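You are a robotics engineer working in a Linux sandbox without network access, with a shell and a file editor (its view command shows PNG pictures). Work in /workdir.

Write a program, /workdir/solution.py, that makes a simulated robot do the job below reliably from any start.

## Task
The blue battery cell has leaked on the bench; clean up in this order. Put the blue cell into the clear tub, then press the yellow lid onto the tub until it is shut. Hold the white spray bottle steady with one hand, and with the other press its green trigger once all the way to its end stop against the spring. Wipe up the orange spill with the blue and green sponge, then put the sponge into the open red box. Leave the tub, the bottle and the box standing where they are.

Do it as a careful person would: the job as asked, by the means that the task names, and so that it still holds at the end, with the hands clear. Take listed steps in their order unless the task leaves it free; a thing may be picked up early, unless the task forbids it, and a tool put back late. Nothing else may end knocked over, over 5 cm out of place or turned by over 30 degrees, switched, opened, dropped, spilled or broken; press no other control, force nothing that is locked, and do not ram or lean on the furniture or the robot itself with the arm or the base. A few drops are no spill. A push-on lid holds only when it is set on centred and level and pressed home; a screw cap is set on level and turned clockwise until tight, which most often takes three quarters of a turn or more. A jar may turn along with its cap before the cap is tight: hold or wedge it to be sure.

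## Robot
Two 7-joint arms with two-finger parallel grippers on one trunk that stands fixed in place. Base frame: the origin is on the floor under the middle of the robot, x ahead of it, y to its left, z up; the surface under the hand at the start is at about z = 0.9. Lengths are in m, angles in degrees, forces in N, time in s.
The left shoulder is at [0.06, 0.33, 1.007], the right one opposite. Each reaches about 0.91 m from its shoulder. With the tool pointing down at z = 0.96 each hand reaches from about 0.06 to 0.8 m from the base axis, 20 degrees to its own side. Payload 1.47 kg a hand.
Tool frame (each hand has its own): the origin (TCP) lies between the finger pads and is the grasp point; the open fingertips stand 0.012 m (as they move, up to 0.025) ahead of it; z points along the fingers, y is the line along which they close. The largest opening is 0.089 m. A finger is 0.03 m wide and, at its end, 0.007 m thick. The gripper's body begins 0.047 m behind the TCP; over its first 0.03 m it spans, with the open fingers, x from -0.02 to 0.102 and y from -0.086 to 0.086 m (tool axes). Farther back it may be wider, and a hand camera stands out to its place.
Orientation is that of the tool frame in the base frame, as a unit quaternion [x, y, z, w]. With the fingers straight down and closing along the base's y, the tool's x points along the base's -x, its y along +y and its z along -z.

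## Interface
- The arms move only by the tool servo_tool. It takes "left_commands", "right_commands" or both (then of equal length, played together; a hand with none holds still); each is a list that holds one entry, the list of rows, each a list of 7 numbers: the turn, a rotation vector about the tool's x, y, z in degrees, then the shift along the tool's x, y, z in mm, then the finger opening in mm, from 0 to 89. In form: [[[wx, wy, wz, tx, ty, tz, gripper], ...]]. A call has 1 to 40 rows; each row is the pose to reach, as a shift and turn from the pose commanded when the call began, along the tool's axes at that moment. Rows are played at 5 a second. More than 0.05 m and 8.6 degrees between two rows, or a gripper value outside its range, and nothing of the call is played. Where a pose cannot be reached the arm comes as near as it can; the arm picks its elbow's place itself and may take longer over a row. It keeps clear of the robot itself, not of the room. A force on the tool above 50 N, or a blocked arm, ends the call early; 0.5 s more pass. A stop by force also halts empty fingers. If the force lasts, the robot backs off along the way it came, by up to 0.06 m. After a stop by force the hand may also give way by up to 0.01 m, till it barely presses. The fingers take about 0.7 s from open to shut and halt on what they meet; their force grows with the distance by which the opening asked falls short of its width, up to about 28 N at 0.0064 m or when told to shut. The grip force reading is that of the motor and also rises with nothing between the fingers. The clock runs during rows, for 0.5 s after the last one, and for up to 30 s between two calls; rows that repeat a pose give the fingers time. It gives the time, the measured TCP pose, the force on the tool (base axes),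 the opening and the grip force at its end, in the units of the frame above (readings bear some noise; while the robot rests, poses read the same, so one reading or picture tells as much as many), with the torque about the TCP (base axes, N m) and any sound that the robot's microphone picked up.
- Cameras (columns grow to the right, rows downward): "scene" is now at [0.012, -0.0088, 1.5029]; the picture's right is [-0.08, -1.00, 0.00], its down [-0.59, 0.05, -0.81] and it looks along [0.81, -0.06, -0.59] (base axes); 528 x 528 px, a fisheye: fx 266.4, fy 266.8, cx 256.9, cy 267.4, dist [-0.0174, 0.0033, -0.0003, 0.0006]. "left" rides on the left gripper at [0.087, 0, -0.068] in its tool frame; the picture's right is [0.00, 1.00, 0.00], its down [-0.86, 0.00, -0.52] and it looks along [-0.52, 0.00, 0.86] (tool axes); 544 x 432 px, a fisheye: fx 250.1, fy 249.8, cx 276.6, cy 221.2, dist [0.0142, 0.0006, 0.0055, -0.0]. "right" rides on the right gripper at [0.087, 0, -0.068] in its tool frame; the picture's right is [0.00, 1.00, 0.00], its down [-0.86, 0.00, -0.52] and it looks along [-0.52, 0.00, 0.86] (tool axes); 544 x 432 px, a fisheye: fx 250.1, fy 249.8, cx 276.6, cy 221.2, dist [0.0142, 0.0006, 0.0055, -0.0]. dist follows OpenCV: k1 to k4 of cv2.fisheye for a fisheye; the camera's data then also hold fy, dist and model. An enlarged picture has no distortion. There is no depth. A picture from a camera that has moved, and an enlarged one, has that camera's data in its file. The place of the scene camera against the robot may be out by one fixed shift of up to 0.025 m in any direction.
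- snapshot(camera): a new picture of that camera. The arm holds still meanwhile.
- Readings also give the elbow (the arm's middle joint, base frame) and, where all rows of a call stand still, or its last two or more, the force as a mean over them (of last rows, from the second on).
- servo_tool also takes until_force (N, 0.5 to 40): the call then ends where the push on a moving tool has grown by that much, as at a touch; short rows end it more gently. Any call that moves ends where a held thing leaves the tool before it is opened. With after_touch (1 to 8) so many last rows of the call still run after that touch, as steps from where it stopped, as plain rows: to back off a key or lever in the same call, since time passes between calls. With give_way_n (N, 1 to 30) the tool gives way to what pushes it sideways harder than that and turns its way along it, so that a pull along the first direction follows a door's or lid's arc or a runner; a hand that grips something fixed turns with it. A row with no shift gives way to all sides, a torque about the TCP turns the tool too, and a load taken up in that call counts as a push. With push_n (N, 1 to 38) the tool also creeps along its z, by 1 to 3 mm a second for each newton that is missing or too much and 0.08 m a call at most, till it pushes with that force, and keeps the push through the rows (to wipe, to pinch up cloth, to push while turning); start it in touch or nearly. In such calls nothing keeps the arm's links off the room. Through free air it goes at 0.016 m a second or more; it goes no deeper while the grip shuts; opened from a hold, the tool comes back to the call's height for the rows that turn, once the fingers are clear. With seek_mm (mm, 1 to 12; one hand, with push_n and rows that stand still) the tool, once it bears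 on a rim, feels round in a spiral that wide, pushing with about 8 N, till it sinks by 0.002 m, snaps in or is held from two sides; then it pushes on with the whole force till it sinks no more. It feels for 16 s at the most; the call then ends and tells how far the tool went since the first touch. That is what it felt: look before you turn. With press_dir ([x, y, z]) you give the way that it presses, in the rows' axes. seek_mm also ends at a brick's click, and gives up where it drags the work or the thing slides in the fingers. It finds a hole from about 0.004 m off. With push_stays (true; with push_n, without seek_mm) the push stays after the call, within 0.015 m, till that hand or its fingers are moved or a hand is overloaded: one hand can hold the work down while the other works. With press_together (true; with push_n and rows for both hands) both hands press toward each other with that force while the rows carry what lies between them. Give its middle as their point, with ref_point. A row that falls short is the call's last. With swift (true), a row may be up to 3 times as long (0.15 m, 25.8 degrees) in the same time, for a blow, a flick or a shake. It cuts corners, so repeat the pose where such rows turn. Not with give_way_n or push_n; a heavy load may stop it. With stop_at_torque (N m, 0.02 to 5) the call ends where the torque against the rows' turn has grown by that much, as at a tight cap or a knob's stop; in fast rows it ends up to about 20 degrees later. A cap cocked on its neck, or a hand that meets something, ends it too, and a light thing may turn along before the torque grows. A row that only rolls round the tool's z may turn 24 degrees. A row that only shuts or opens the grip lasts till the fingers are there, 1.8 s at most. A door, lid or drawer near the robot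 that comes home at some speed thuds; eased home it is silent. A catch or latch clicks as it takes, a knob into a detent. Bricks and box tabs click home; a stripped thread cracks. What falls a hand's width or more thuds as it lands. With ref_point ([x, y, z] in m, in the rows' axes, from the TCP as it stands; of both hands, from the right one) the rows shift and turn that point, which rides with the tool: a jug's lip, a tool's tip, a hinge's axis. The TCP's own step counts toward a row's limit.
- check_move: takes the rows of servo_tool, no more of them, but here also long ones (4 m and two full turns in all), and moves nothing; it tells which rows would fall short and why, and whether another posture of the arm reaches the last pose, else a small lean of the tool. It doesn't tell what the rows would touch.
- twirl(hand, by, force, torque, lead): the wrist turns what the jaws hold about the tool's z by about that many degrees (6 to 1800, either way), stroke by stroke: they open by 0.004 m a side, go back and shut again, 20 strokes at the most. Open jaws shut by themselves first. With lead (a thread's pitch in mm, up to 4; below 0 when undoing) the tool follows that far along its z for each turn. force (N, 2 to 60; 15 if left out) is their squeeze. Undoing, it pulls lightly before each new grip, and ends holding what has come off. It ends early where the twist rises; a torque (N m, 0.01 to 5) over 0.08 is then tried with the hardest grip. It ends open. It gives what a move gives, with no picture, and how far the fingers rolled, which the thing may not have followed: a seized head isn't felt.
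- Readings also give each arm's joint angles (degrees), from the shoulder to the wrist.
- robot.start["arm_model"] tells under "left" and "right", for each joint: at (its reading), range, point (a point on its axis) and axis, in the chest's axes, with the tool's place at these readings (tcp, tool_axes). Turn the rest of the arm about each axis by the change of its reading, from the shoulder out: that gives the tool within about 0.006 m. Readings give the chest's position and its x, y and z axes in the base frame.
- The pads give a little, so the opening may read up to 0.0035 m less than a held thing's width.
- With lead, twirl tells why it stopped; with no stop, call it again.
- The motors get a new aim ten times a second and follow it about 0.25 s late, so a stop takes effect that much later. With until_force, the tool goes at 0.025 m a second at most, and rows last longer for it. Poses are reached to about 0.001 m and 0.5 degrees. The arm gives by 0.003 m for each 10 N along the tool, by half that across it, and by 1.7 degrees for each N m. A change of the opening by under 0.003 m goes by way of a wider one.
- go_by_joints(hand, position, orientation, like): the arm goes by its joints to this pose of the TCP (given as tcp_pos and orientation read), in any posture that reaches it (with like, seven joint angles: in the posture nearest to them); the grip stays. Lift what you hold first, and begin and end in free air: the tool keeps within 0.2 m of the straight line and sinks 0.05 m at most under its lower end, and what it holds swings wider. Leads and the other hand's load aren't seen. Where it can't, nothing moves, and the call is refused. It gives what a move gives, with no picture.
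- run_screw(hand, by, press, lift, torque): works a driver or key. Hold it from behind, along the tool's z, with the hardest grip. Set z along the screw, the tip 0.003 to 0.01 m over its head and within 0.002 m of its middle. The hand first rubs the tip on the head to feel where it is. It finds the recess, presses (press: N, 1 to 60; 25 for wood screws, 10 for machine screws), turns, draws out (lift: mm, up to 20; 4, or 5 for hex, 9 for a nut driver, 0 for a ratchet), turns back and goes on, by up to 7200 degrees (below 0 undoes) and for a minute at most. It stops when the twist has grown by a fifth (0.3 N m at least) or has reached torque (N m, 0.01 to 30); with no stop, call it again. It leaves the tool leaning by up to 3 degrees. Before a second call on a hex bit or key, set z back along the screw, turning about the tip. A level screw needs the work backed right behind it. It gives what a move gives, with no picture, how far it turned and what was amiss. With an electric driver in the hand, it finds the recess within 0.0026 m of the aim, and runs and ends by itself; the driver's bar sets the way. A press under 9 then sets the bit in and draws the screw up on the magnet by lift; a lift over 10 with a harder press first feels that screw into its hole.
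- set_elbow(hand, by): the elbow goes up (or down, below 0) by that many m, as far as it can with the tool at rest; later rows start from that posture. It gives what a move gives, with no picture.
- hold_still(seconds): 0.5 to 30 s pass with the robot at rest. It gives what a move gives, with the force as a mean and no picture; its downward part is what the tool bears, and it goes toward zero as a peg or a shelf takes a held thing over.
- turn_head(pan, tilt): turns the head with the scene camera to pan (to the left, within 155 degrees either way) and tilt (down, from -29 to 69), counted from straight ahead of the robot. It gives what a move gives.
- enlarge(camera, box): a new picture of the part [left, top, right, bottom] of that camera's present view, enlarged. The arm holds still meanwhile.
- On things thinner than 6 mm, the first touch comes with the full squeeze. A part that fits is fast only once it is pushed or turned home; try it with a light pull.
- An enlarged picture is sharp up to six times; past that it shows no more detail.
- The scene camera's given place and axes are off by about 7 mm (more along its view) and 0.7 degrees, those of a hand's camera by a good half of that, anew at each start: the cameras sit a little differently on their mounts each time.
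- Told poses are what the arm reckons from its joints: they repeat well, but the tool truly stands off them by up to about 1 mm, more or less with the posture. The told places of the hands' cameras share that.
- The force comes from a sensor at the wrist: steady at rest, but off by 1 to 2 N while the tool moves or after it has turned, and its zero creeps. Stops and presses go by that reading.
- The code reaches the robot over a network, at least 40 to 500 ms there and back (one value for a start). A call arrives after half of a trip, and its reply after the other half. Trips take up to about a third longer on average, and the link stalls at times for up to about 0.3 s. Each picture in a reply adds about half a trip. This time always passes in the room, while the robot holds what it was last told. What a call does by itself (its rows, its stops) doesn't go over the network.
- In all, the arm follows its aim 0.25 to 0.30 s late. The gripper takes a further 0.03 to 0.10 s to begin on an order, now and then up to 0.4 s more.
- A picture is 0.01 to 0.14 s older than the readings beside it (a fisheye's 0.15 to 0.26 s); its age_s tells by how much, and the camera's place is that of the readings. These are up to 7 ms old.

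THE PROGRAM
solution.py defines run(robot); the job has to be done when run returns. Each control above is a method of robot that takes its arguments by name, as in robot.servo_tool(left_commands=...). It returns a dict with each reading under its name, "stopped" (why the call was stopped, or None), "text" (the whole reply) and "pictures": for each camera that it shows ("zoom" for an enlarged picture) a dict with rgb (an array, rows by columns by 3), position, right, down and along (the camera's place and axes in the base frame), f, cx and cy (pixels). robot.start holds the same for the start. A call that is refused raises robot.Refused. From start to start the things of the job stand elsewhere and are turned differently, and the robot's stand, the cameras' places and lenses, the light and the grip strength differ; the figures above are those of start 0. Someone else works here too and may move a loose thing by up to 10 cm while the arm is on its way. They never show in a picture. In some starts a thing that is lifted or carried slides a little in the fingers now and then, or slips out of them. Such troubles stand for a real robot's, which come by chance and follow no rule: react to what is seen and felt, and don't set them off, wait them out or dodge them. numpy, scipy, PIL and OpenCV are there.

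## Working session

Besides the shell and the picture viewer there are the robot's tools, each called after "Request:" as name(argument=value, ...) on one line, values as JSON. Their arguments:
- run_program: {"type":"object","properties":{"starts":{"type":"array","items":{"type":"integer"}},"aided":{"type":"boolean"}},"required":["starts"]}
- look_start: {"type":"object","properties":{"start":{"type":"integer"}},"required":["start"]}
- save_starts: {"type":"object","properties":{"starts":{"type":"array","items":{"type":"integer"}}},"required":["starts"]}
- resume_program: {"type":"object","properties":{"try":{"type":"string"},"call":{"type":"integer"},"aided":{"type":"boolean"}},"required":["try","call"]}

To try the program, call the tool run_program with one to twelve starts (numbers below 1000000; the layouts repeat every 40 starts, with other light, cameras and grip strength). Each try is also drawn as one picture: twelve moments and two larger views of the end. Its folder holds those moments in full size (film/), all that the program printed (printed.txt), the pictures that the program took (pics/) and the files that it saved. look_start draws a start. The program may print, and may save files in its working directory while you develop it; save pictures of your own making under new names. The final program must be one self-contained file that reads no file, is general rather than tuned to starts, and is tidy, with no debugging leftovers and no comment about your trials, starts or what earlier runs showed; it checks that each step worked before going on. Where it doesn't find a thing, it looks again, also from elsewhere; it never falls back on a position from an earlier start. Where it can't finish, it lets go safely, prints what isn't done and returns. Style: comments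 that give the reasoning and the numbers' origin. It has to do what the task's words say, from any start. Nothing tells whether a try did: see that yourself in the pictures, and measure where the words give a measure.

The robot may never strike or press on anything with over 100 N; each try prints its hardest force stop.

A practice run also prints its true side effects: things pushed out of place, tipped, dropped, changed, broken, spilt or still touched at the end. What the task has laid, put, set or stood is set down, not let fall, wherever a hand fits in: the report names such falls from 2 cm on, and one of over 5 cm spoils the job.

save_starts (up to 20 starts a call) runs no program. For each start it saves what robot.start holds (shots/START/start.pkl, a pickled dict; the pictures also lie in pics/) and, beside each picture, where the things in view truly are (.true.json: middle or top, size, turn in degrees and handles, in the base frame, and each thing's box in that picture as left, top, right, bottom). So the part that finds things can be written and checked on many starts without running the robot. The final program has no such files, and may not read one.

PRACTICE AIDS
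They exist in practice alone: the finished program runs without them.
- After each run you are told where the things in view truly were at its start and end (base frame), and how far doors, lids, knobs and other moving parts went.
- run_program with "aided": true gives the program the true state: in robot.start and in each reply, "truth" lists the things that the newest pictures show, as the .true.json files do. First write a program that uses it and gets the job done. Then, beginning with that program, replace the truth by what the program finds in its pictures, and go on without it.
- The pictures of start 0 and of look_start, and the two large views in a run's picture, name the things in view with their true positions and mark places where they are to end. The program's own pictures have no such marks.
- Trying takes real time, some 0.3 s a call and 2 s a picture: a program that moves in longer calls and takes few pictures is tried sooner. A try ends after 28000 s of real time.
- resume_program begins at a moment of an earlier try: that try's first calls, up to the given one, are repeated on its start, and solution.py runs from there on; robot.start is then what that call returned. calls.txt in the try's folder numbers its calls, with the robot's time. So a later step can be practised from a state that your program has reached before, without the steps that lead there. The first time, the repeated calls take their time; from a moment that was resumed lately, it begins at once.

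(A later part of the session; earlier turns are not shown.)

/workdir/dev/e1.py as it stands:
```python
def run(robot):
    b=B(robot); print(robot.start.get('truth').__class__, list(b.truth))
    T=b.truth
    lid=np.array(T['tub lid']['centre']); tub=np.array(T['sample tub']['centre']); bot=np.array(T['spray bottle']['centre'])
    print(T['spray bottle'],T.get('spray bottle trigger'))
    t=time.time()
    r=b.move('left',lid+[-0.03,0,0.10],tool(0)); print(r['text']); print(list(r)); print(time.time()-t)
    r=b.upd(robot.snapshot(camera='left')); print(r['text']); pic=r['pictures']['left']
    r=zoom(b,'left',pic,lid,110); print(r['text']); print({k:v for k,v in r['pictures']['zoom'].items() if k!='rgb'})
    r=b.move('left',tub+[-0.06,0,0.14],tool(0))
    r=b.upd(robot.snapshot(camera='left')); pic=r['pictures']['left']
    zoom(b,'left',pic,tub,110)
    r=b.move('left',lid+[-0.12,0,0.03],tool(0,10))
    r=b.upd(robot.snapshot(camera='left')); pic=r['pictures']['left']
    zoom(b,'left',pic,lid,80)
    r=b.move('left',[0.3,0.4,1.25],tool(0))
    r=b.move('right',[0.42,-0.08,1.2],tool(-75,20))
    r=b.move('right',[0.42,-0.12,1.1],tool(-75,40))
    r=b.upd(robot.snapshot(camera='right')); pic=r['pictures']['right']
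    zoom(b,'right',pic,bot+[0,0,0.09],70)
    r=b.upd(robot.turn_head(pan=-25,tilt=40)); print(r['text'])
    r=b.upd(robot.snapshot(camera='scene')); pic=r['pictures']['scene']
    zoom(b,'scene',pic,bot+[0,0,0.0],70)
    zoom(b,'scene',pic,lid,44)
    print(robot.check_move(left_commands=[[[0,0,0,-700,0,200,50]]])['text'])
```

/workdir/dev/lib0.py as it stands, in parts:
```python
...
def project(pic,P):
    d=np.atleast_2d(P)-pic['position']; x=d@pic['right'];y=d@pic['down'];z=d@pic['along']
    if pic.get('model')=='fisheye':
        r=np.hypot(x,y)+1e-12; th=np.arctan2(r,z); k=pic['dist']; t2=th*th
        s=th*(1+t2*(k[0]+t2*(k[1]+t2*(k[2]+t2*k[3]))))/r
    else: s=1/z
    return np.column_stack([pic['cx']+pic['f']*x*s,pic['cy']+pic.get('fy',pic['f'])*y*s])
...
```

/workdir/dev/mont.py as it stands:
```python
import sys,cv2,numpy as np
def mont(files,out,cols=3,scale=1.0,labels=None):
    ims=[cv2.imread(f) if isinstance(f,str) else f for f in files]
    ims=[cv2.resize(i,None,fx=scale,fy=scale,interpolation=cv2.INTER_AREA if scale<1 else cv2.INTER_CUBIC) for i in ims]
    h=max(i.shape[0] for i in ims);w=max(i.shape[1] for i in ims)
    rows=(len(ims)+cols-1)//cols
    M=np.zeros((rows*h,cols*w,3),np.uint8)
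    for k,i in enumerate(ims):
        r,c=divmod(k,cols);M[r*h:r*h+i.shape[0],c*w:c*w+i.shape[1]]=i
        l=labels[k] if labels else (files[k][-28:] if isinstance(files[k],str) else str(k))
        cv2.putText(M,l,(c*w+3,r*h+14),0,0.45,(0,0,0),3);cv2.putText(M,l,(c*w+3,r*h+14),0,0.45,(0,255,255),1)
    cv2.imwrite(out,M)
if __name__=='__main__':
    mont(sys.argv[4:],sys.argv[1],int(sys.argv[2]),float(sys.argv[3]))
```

```bash
cd /workdir; mkdir -p src; cat > src/p10_geom.py <<'E'
# ---------------------------------------------------------------- geometry

UP = np.array([0.0, 0.0, 1.0])
HANDS = ("left", "right")
OTHER = {"left": "right", "right": "left"}


def unit(v):
    v = np.asarray(v, float)
    return v / np.linalg.norm(v, axis=-1, keepdims=True)


def heading(az):
    """Level unit vector at an azimuth in degrees."""
    a = np.radians(az)
    return np.stack([np.cos(a), np.sin(a), 0.0 * a], -1)


def azimuth(v):
    v = np.asarray(v, float)
    return np.degrees(np.arctan2(v[..., 1], v[..., 0]))


def wrap(deg, period=360.0):
    return (deg + period / 2) % period - period / 2


def at_height(p, z):
    return np.array([p[0], p[1], z])


def turn(axis, deg):
    """Rotation matrices about axis 0, 1 or 2, for one angle or an array of them."""
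    a = np.radians(np.asarray(deg, float))
    i, j = (axis + 1) % 3, (axis + 2) % 3
    R = np.zeros(a.shape + (3, 3))
    R[..., axis, axis] = 1
    R[..., i, i] = R[..., j, j] = np.cos(a)
    R[..., j, i] = np.sin(a)
    R[..., i, j] = -np.sin(a)
    return R


def tool(az, tilt=0.0, roll=0.0):
    """Tool axes with the fingers leaning from straight down toward az. At roll 0 they close
    level and the camera hangs on the near, lower side; at roll 180 it rides on top."""
    return turn(2, az) @ turn(1, 180.0 - np.asarray(tilt, float)) @ turn(2, roll)


def apply(R, v):
    return np.einsum("...ij,...j->...i", R, v)


def grid(*axes):
    """Every combination of the given values, as one flat array per axis."""
    return [g.ravel() for g in np.meshgrid(*[np.asarray(a, float) for a in axes], indexing="ij")]


# ---------------------------------------------------------------- the arms

# The fingertips swing on 55 mm links: 12 mm ahead of the TCP when open, 25 mm at most.
def tip_ahead(opening):
    return -0.030 + np.sqrt(0.055 ** 2 - (opening / 2 - 0.009) ** 2)


class Arm:
    """Kinematics of one arm, taken from the robot's own arm model. Joint angles are in degrees.
    Joints 1, 3, 5 and 7 roll about the stretched arm, joints 2, 4 and 6 bend it."""

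    def __init__(self, model, chest):
        points, axes = np.array(model["point"]), unit(model["axis"])
        tcp = np.array(model["tcp"])
        for i, angle in enumerate(model["at"]):      # undo the readings: the arm stands straight up
            R = Rotation.from_rotvec(-angle * axes[i], degrees=True).as_matrix()
            points[i + 1:] = (points[i + 1:] - points[i]) @ R.T + points[i]
            axes[i + 1:] = axes[i + 1:] @ R.T
            tcp = R @ (tcp - points[i]) + points[i]
        self.shoulder = points[0] + chest
        self.sign = np.sign(axes.sum(1))
        self.upper, self.fore = points[3] - points[0], points[5] - points[3]
        self.wrist = tcp - points[5]
        self.low, self.high = np.array(model["range"]).T

    def frames(self, q):
        """Places and axes of the upper arm, the forearm, the wrist and the tool."""
        q = np.asarray(q, float) * self.sign
        R3 = turn(2, q[..., 0]) @ turn(1, q[..., 1]) @ turn(2, q[..., 2])
        elbow = self.shoulder + R3 @ self.upper
        R4 = R3 @ turn(1, q[..., 3])
        wrist = elbow + R4 @ self.fore
        R6 = R4 @ turn(2, q[..., 4]) @ turn(1, q[..., 5])
        return [(self.shoulder + 0 * elbow, R3), (elbow, R4), (wrist, R6),
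                (wrist + R6 @ self.wrist, R6 @ turn(2, q[..., 6] + 180))]

    def pose(self, q):
        return self.frames(q)[3]

    def solve(self, p, R, q7, bend, flip):
        """Joint angles (NaN where there are none) for TCP poses. Joint 7 fixes the elbow's
        place; bend and flip (+1 or -1) pick the branch at the wrist and at the shoulder."""
        R6 = R @ turn(2, -self.sign[6] * q7 - 180)
        reach = p - R6 @ self.wrist - self.shoulder
        a, b = np.linalg.norm(self.upper), np.linalg.norm(self.fore)
        straight = np.arctan2(self.upper[0], self.upper[2]) - np.arctan2(self.fore[0], self.fore[2])
        with np.errstate(invalid="ignore"):
            q4 = np.degrees(straight + np.arccos(((reach ** 2).sum(-1) - a * a - b * b) / (2 * a * b)))
            v4 = turn(1, -q4) @ self.upper + self.fore
            v6 = apply(np.swapaxes(R6, -1, -2), reach)
            q6 = np.degrees(bend * np.arccos(v4[..., 2] / np.hypot(v6[..., 0], v6[..., 2]))
                            - np.arctan2(v6[..., 0], v6[..., 2]))
        q5 = azimuth(v4) - azimuth(apply(turn(1, q6), v6))
        R3 = R6 @ turn(1, -q6) @ turn(2, -q5) @ turn(1, -q4)
        q1 = np.degrees(np.arctan2(flip * R3[..., 1, 2], flip * R3[..., 0, 2]))
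        q2 = flip * np.degrees(np.arccos(np.clip(R3[..., 2, 2], -1, 1)))
        q3 = np.degrees(np.arctan2(flip * R3[..., 2, 1], -flip * R3[..., 2, 0]))
        q = np.stack([q1, q2, q3, q4, q5, q6, self.sign[6] * q7 + 0 * q1], -1) * self.sign
        return wrap(q - 90.0 * (np.arange(7) == 3)) + 90.0 * (np.arange(7) == 3)

    def slack(self, q):
        """Degrees left to the nearest joint end; -1 where there is no solution."""
        return np.nan_to_num(np.minimum(q - self.low, self.high - q).min(-1), nan=-1.0)

    def follow(self, q, p, R):
        """The postures that least joint motion takes from q to the nearby poses p, R, as the
        servo does, and the miss in m (a radian counts as 0.3 m)."""
        q = np.array(q, float)
        for step in range(7):
            f = self.frames(q)
            miss = np.concatenate([p - f[3][0], 0.3 * Rotation.from_matrix(
                R @ np.swapaxes(f[3][1], -1, -2)).as_rotvec()], -1)
            if step == 6 or np.abs(miss).max() < 2e-4:
                return q, np.linalg.norm(miss, axis=-1)
            axes = np.stack([UP + 0 * f[0][0], turn(2, q[..., 0] * self.sign[0])[..., 1], f[0][1][..., 2],
                             f[1][1][..., 1], f[1][1][..., 2], f[2][1][..., 1], f[2][1][..., 2]], -2)
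            axes = axes * self.sign[:, None]
            arms = f[3][0][..., None, :] - np.stack([f[i][0] for i in (0, 0, 0, 1, 2, 2, 3)], -2)
            J = np.concatenate([np.cross(axes, arms), 0.3 * axes], -1)
            gram = np.swapaxes(J, -1, -2) @ J + 2e-5 * np.eye(6)
            q += np.clip(np.degrees((J @ np.linalg.solve(gram, miss[..., None]))[..., 0]), -20, 20)
E
cat > dev/h.py <<'E'
import numpy as np, cv2, pickle, json, glob, os, sys, time
from scipy.spatial.transform import Rotation
np.set_printoptions(precision=4,suppress=True,linewidth=170)
def start(s): return pickle.load(open(f'/workdir/shots/{s}/start.pkl','rb'))
def loadpic(f):
    p=json.load(open(f[:-4]+'.json')); p={k:(np.array(v) if isinstance(v,list) else v) for k,v in p.items()}; p['rgb']=cv2.imread(f)[...,::-1].copy(); return p
def truth(s):
    T={}
    for f in glob.glob(f'/workdir/shots/{s}/pics/*.true.json'):
        for t in json.load(open(f))['things']:
            if t['name']=='battery cell' and t['foot_top_z'][0]>0.904: continue
            T[t['name']]=t
    return T
STARTS=[s for s in range(40) if s!=13]
E
cat > dev/k1.py <<'E'
from h import *
exec(open('../src/p10_geom.py').read())
from lib0 import project
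from mont import mont
ims=[]
for s in (2,7,17,6):
    d=start(s); pic=d['pictures']['scene']; im=cv2.resize(pic['rgb'][...,::-1],None,fx=1.5,fy=1.5)
    for h in HANDS:
        A=Arm(d['arm_model'][h],np.array(d['chest position'])); q=np.array(d[h+'_joint angles'])
        p,R=A.pose(q); print(p-d[h+'_tcp_pos'],Rotation.from_matrix(R).as_quat(),A.frames(q)[1][0]-d[h+'_elbow'])
        for b in(1,-1):
            for f in(1,-1): print('  ',b,f,A.solve(p,R,q[6],b,f)-q)
        print(A.follow(q,p+[0.02,0.03,-0.04],R))
        F=A.frames(q)
        for i,c,r in [(0,[0,0,0],.075),(0,[0,0,.1],.1),(0,[0,0,.2],.06),(1,[0,0,0],.085),(1,[-.04,0,.06],.085),(1,[-.0775,0,.13],.06),(1,[-.0775,0,.2],.05),(1,[-.0775,0,.27],.055),(2,[0,0,0],.06),(3,[0,0,-.25],.055),(3,[0,0,-.18],.045),(3,[0,0,-.13],.045),(3,[0,0,-.085],.052),(3,[.087,0,-.08],.022)]:
            P=F[i][0]+F[i][1]@np.array(c); dv=unit(P-pic['position']); e1=unit(np.cross(dv,UP)); e2=np.cross(dv,e1); a=np.linspace(0,6.3,30)[:,None]
            cv2.polylines(im,[(project(pic,P+r*(np.cos(a)*e1+np.sin(a)*e2))*1.5).astype(np.int32)],True,(0,0,255),1)
    ims.append(im)
mont(ims,'m.png',2)
E
cd dev; python3 k1.py | head -14
```

```text
[ 0.0001 -0.0002 -0.0003] [ 0.      1.      0.0004 -0.0001] [ 0.0002  0.0003 -0.0001]
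   1 1 [ -13.0409   86.3484 -170.6753    0.     -173.0005 -279.8684    0.    ]
   1 -1 [-193.0409  -42.1484    9.3247    0.     -173.0005 -279.8684    0.    ]
   -1 1 [-180.    44.2  180.     0.     0.    -0.     0. ]
   -1 -1 [-0. -0.  0.  0.  0. -0.  0.]
(array([  50.7449,  -27.9112,  -11.3681,   95.1935,   -5.7539,  112.1916, -141.5076]), np.float64(4.517846102151605e-05))
[-0.0003 -0.0005  0.0003] [0.0005 1.     0.0002 0.0003] [-0.0004  0.0001  0.0003]
   1 1 [ -14.6276   88.8582 -168.0196    0.     -174.9883 -277.797     0.    ]
   1 -1 [-194.6276  -64.8582   11.9804    0.     -174.9883 -277.797     0.    ]
   -1 1 [-180.   24.  180.    0.    0.   -0.    0.]
   -1 -1 [-0. -0.  0.  0.  0. -0.  0.]
(array([  48.6246,   -9.1094,  -11.2058,   89.8609,   -1.7904,   99.0257, -142.6695]), np.float64(2.593004784544126e-05))
[ 0.0001 -0.0001  0.0002] [ 0.0006  1.      0.0012 -0.0002] [ 0.0007 -0.0004  0.    ]
   1 1 [ -37.5615  118.4985 -150.6559    0.     -147.5965 -261.7163    0.    ]
```

View /workdir/dev/m.png

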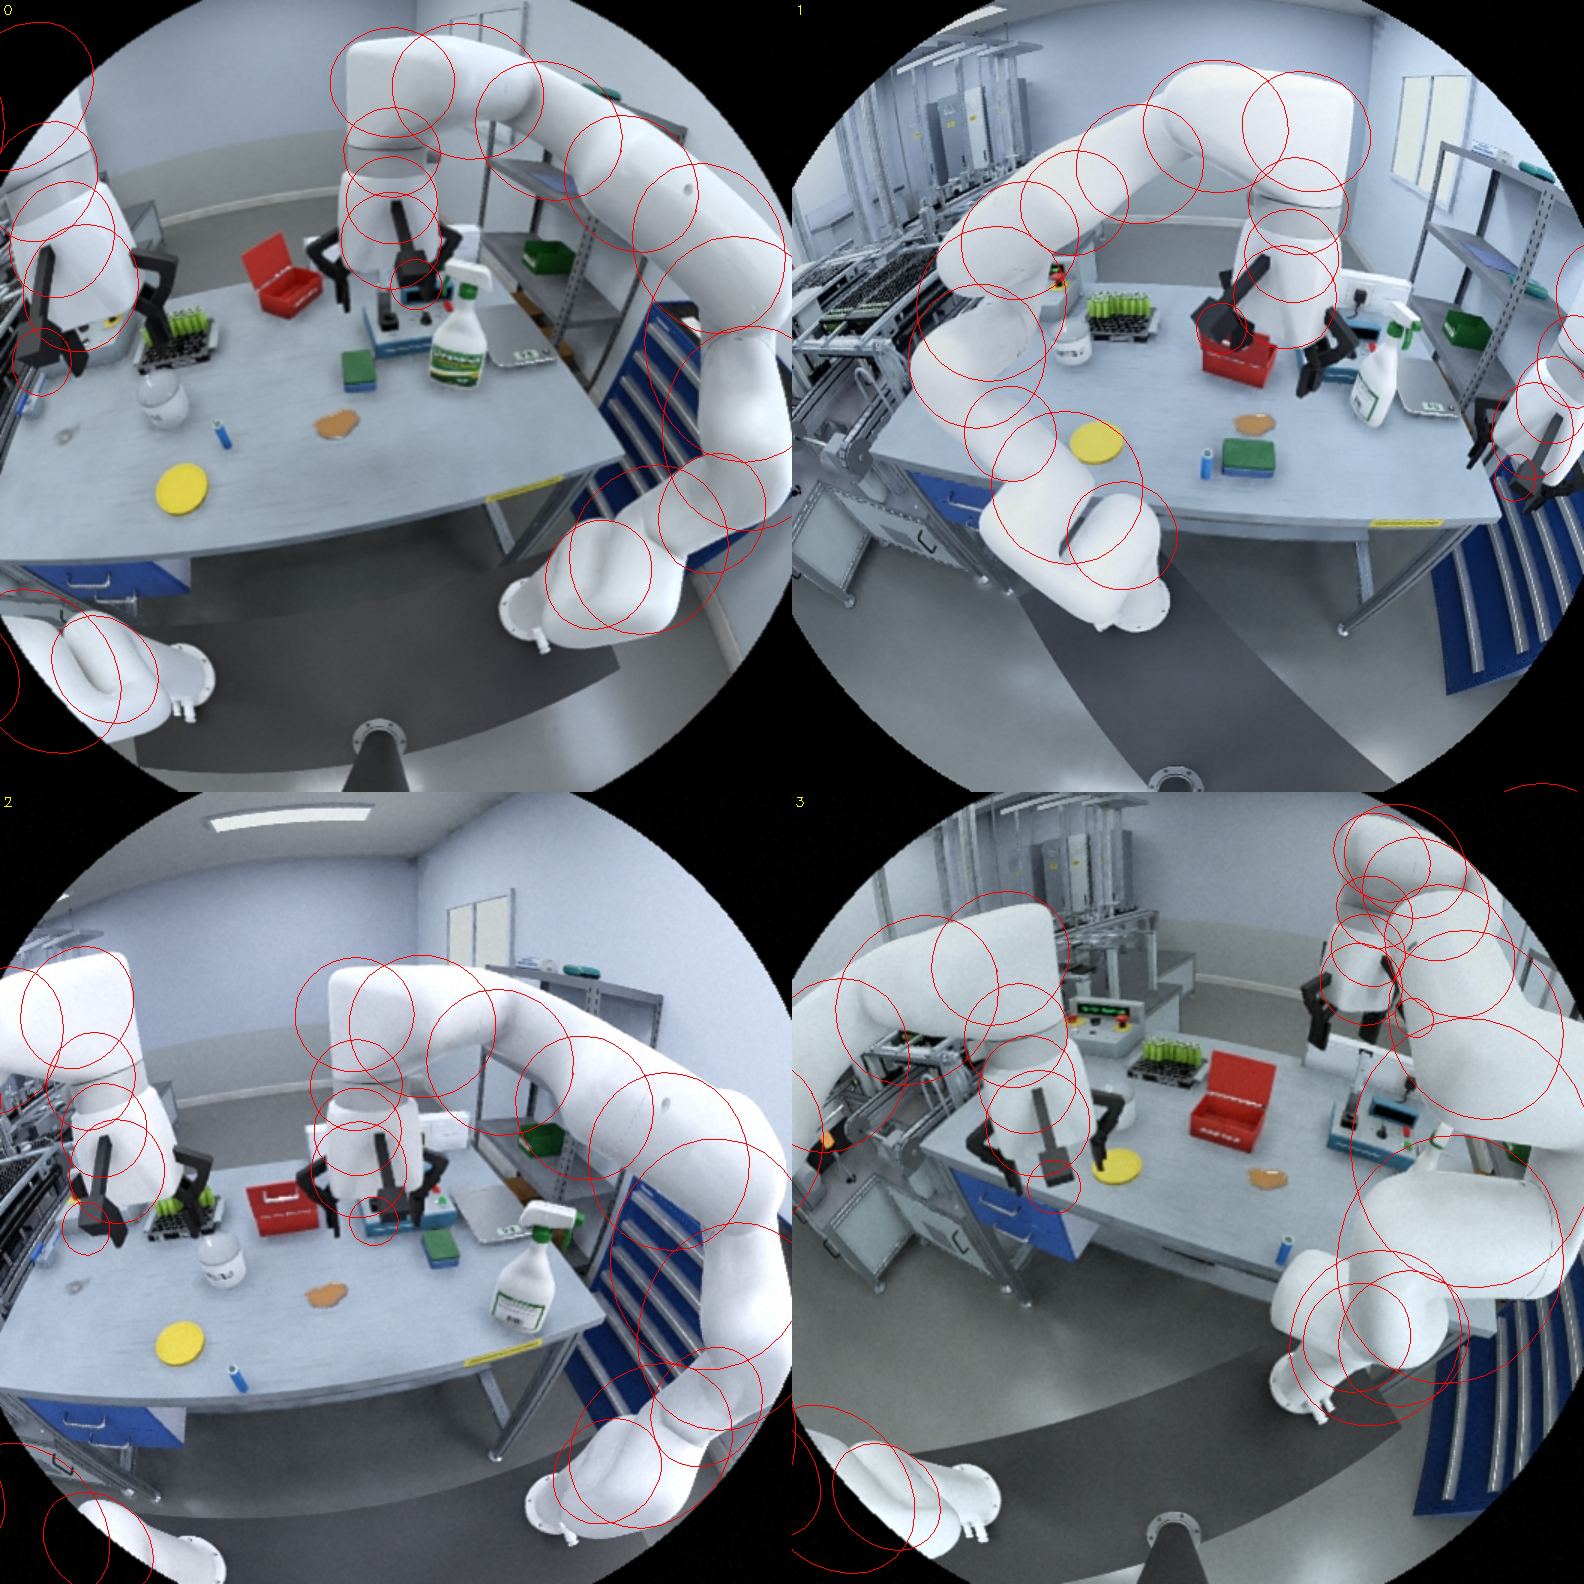

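```bash
cd /workdir/dev; cat > o1.py <<'E'
from h import *
from lib0 import project
from mont import mont
def ortho(pic,x0=0.1,x1=1.15,y0=-0.75,y1=0.85,res=0.002,z=0.9):
    X,Y=np.meshgrid(np.arange(x1,x0,-res),np.arange(y1,y0,-res),indexing='ij')
    uv=project(pic,np.stack([X.ravel(),Y.ravel(),0*X.ravel()+z],1)).astype(np.float32).reshape(*X.shape,2)
    im=cv2.remap(pic['rgb'][...,::-1],uv[...,0],uv[...,1],cv2.INTER_LINEAR)
    for x in np.arange(0,1.2,.1): cv2.putText(im,'%.1f-'%x,(0,int((x1-x)/res)+4),0,.4,(0,0,255))
    for y in np.arange(-.7,.9,.1): cv2.putText(im,'|%.1f'%y,(int((y1-y)/res)-1,im.shape[0]-5),0,.4,(0,0,255))
    for x in np.arange(0,1.2,.1):
        for y in np.arange(-.7,.9,.1): cv2.circle(im,(int((y1-y)/res),int((x1-x)/res)),1,(0,0,255),-1)
    return im
if __name__=='__main__':
    mont([ortho(start(s)['pictures'][c]) for s,c in [(1,'scene'),(1,'left'),(1,'right'),(21,'scene'),(21,'right'),(0,'right')]],'m.png',2)
E
python3 o1.py
```

```text
(no output)
```

View /workdir/dev/m.png

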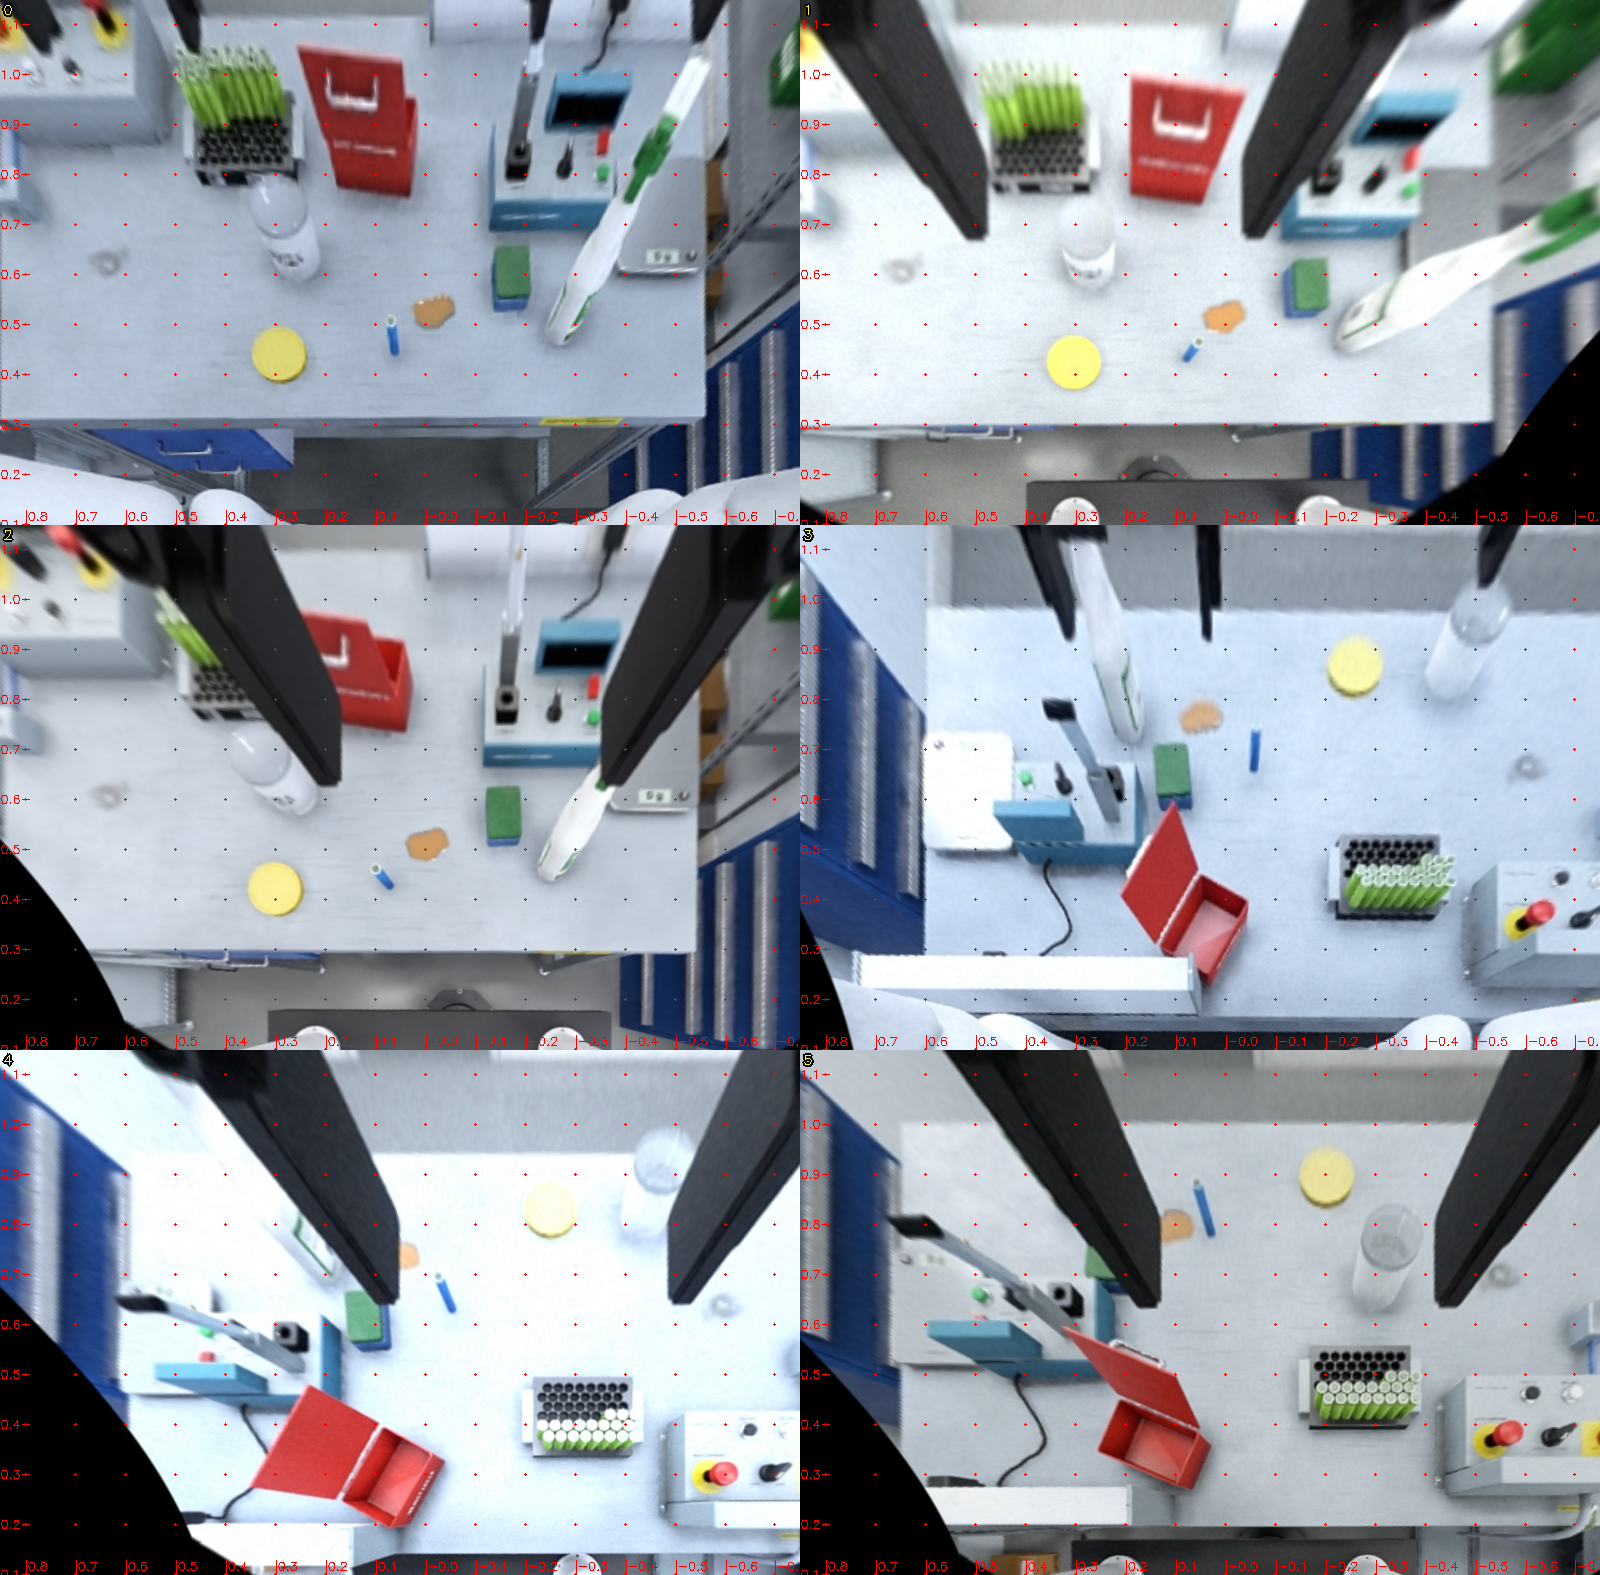

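```bash
cd /workdir/dev; cat > o2.py <<'E'
from h import *
exec(open('../src/p10_geom.py').read())
from lib0 import project
from mont import mont
def plane(pic,o,ex,ey,a0,a1,b0,b1,res,step=0.02):
    A,Bb=np.meshgrid(np.arange(a0,a1,res),np.arange(b1,b0,-res))
    uv=project(pic,o+A.reshape(-1,1)*ex+Bb.reshape(-1,1)*ey).astype(np.float32).reshape(*A.shape,2)
    im=cv2.remap(pic['rgb'][...,::-1],uv[...,0],uv[...,1],cv2.INTER_CUBIC)
    for a in np.arange(np.ceil(a0/step)*step,a1,step):
        cv2.putText(im,'%d'%round(a*1000),(int((a-a0)/res)-8,im.shape[0]-5),0,.35,(0,0,255))
        for b in np.arange(np.ceil(b0/step)*step,b1,step):
            cv2.putText(im,'%d'%round(b*1000),(0,int((b1-b)/res)+4),0,.35,(0,0,255))
            cv2.circle(im,(int(round((a-a0)/res)),int(round((b1-b)/res))),1,(0,0,255),-1)
    return im
if __name__=='__main__':
    t=truth(1)['spray bottle']; o=at_height(t['centre'],0.9)
    ims=[plane(loadpic('../runs/003_start1/pics/'+f),o,heading(t['yaw']),UP,-.09,.09,-.01,.29,.0004) for f in ('016_zoom.png','015_right.png')]
    ims.append(plane(loadpic('../runs/003_start1/pics/020_zoom.png'),o,heading(t['yaw']-90),UP,-.09,.09,-.01,.29,.0004))
    mont(ims,'m.png',3)
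E
python3 o2.py
```

```text
(no output)
```

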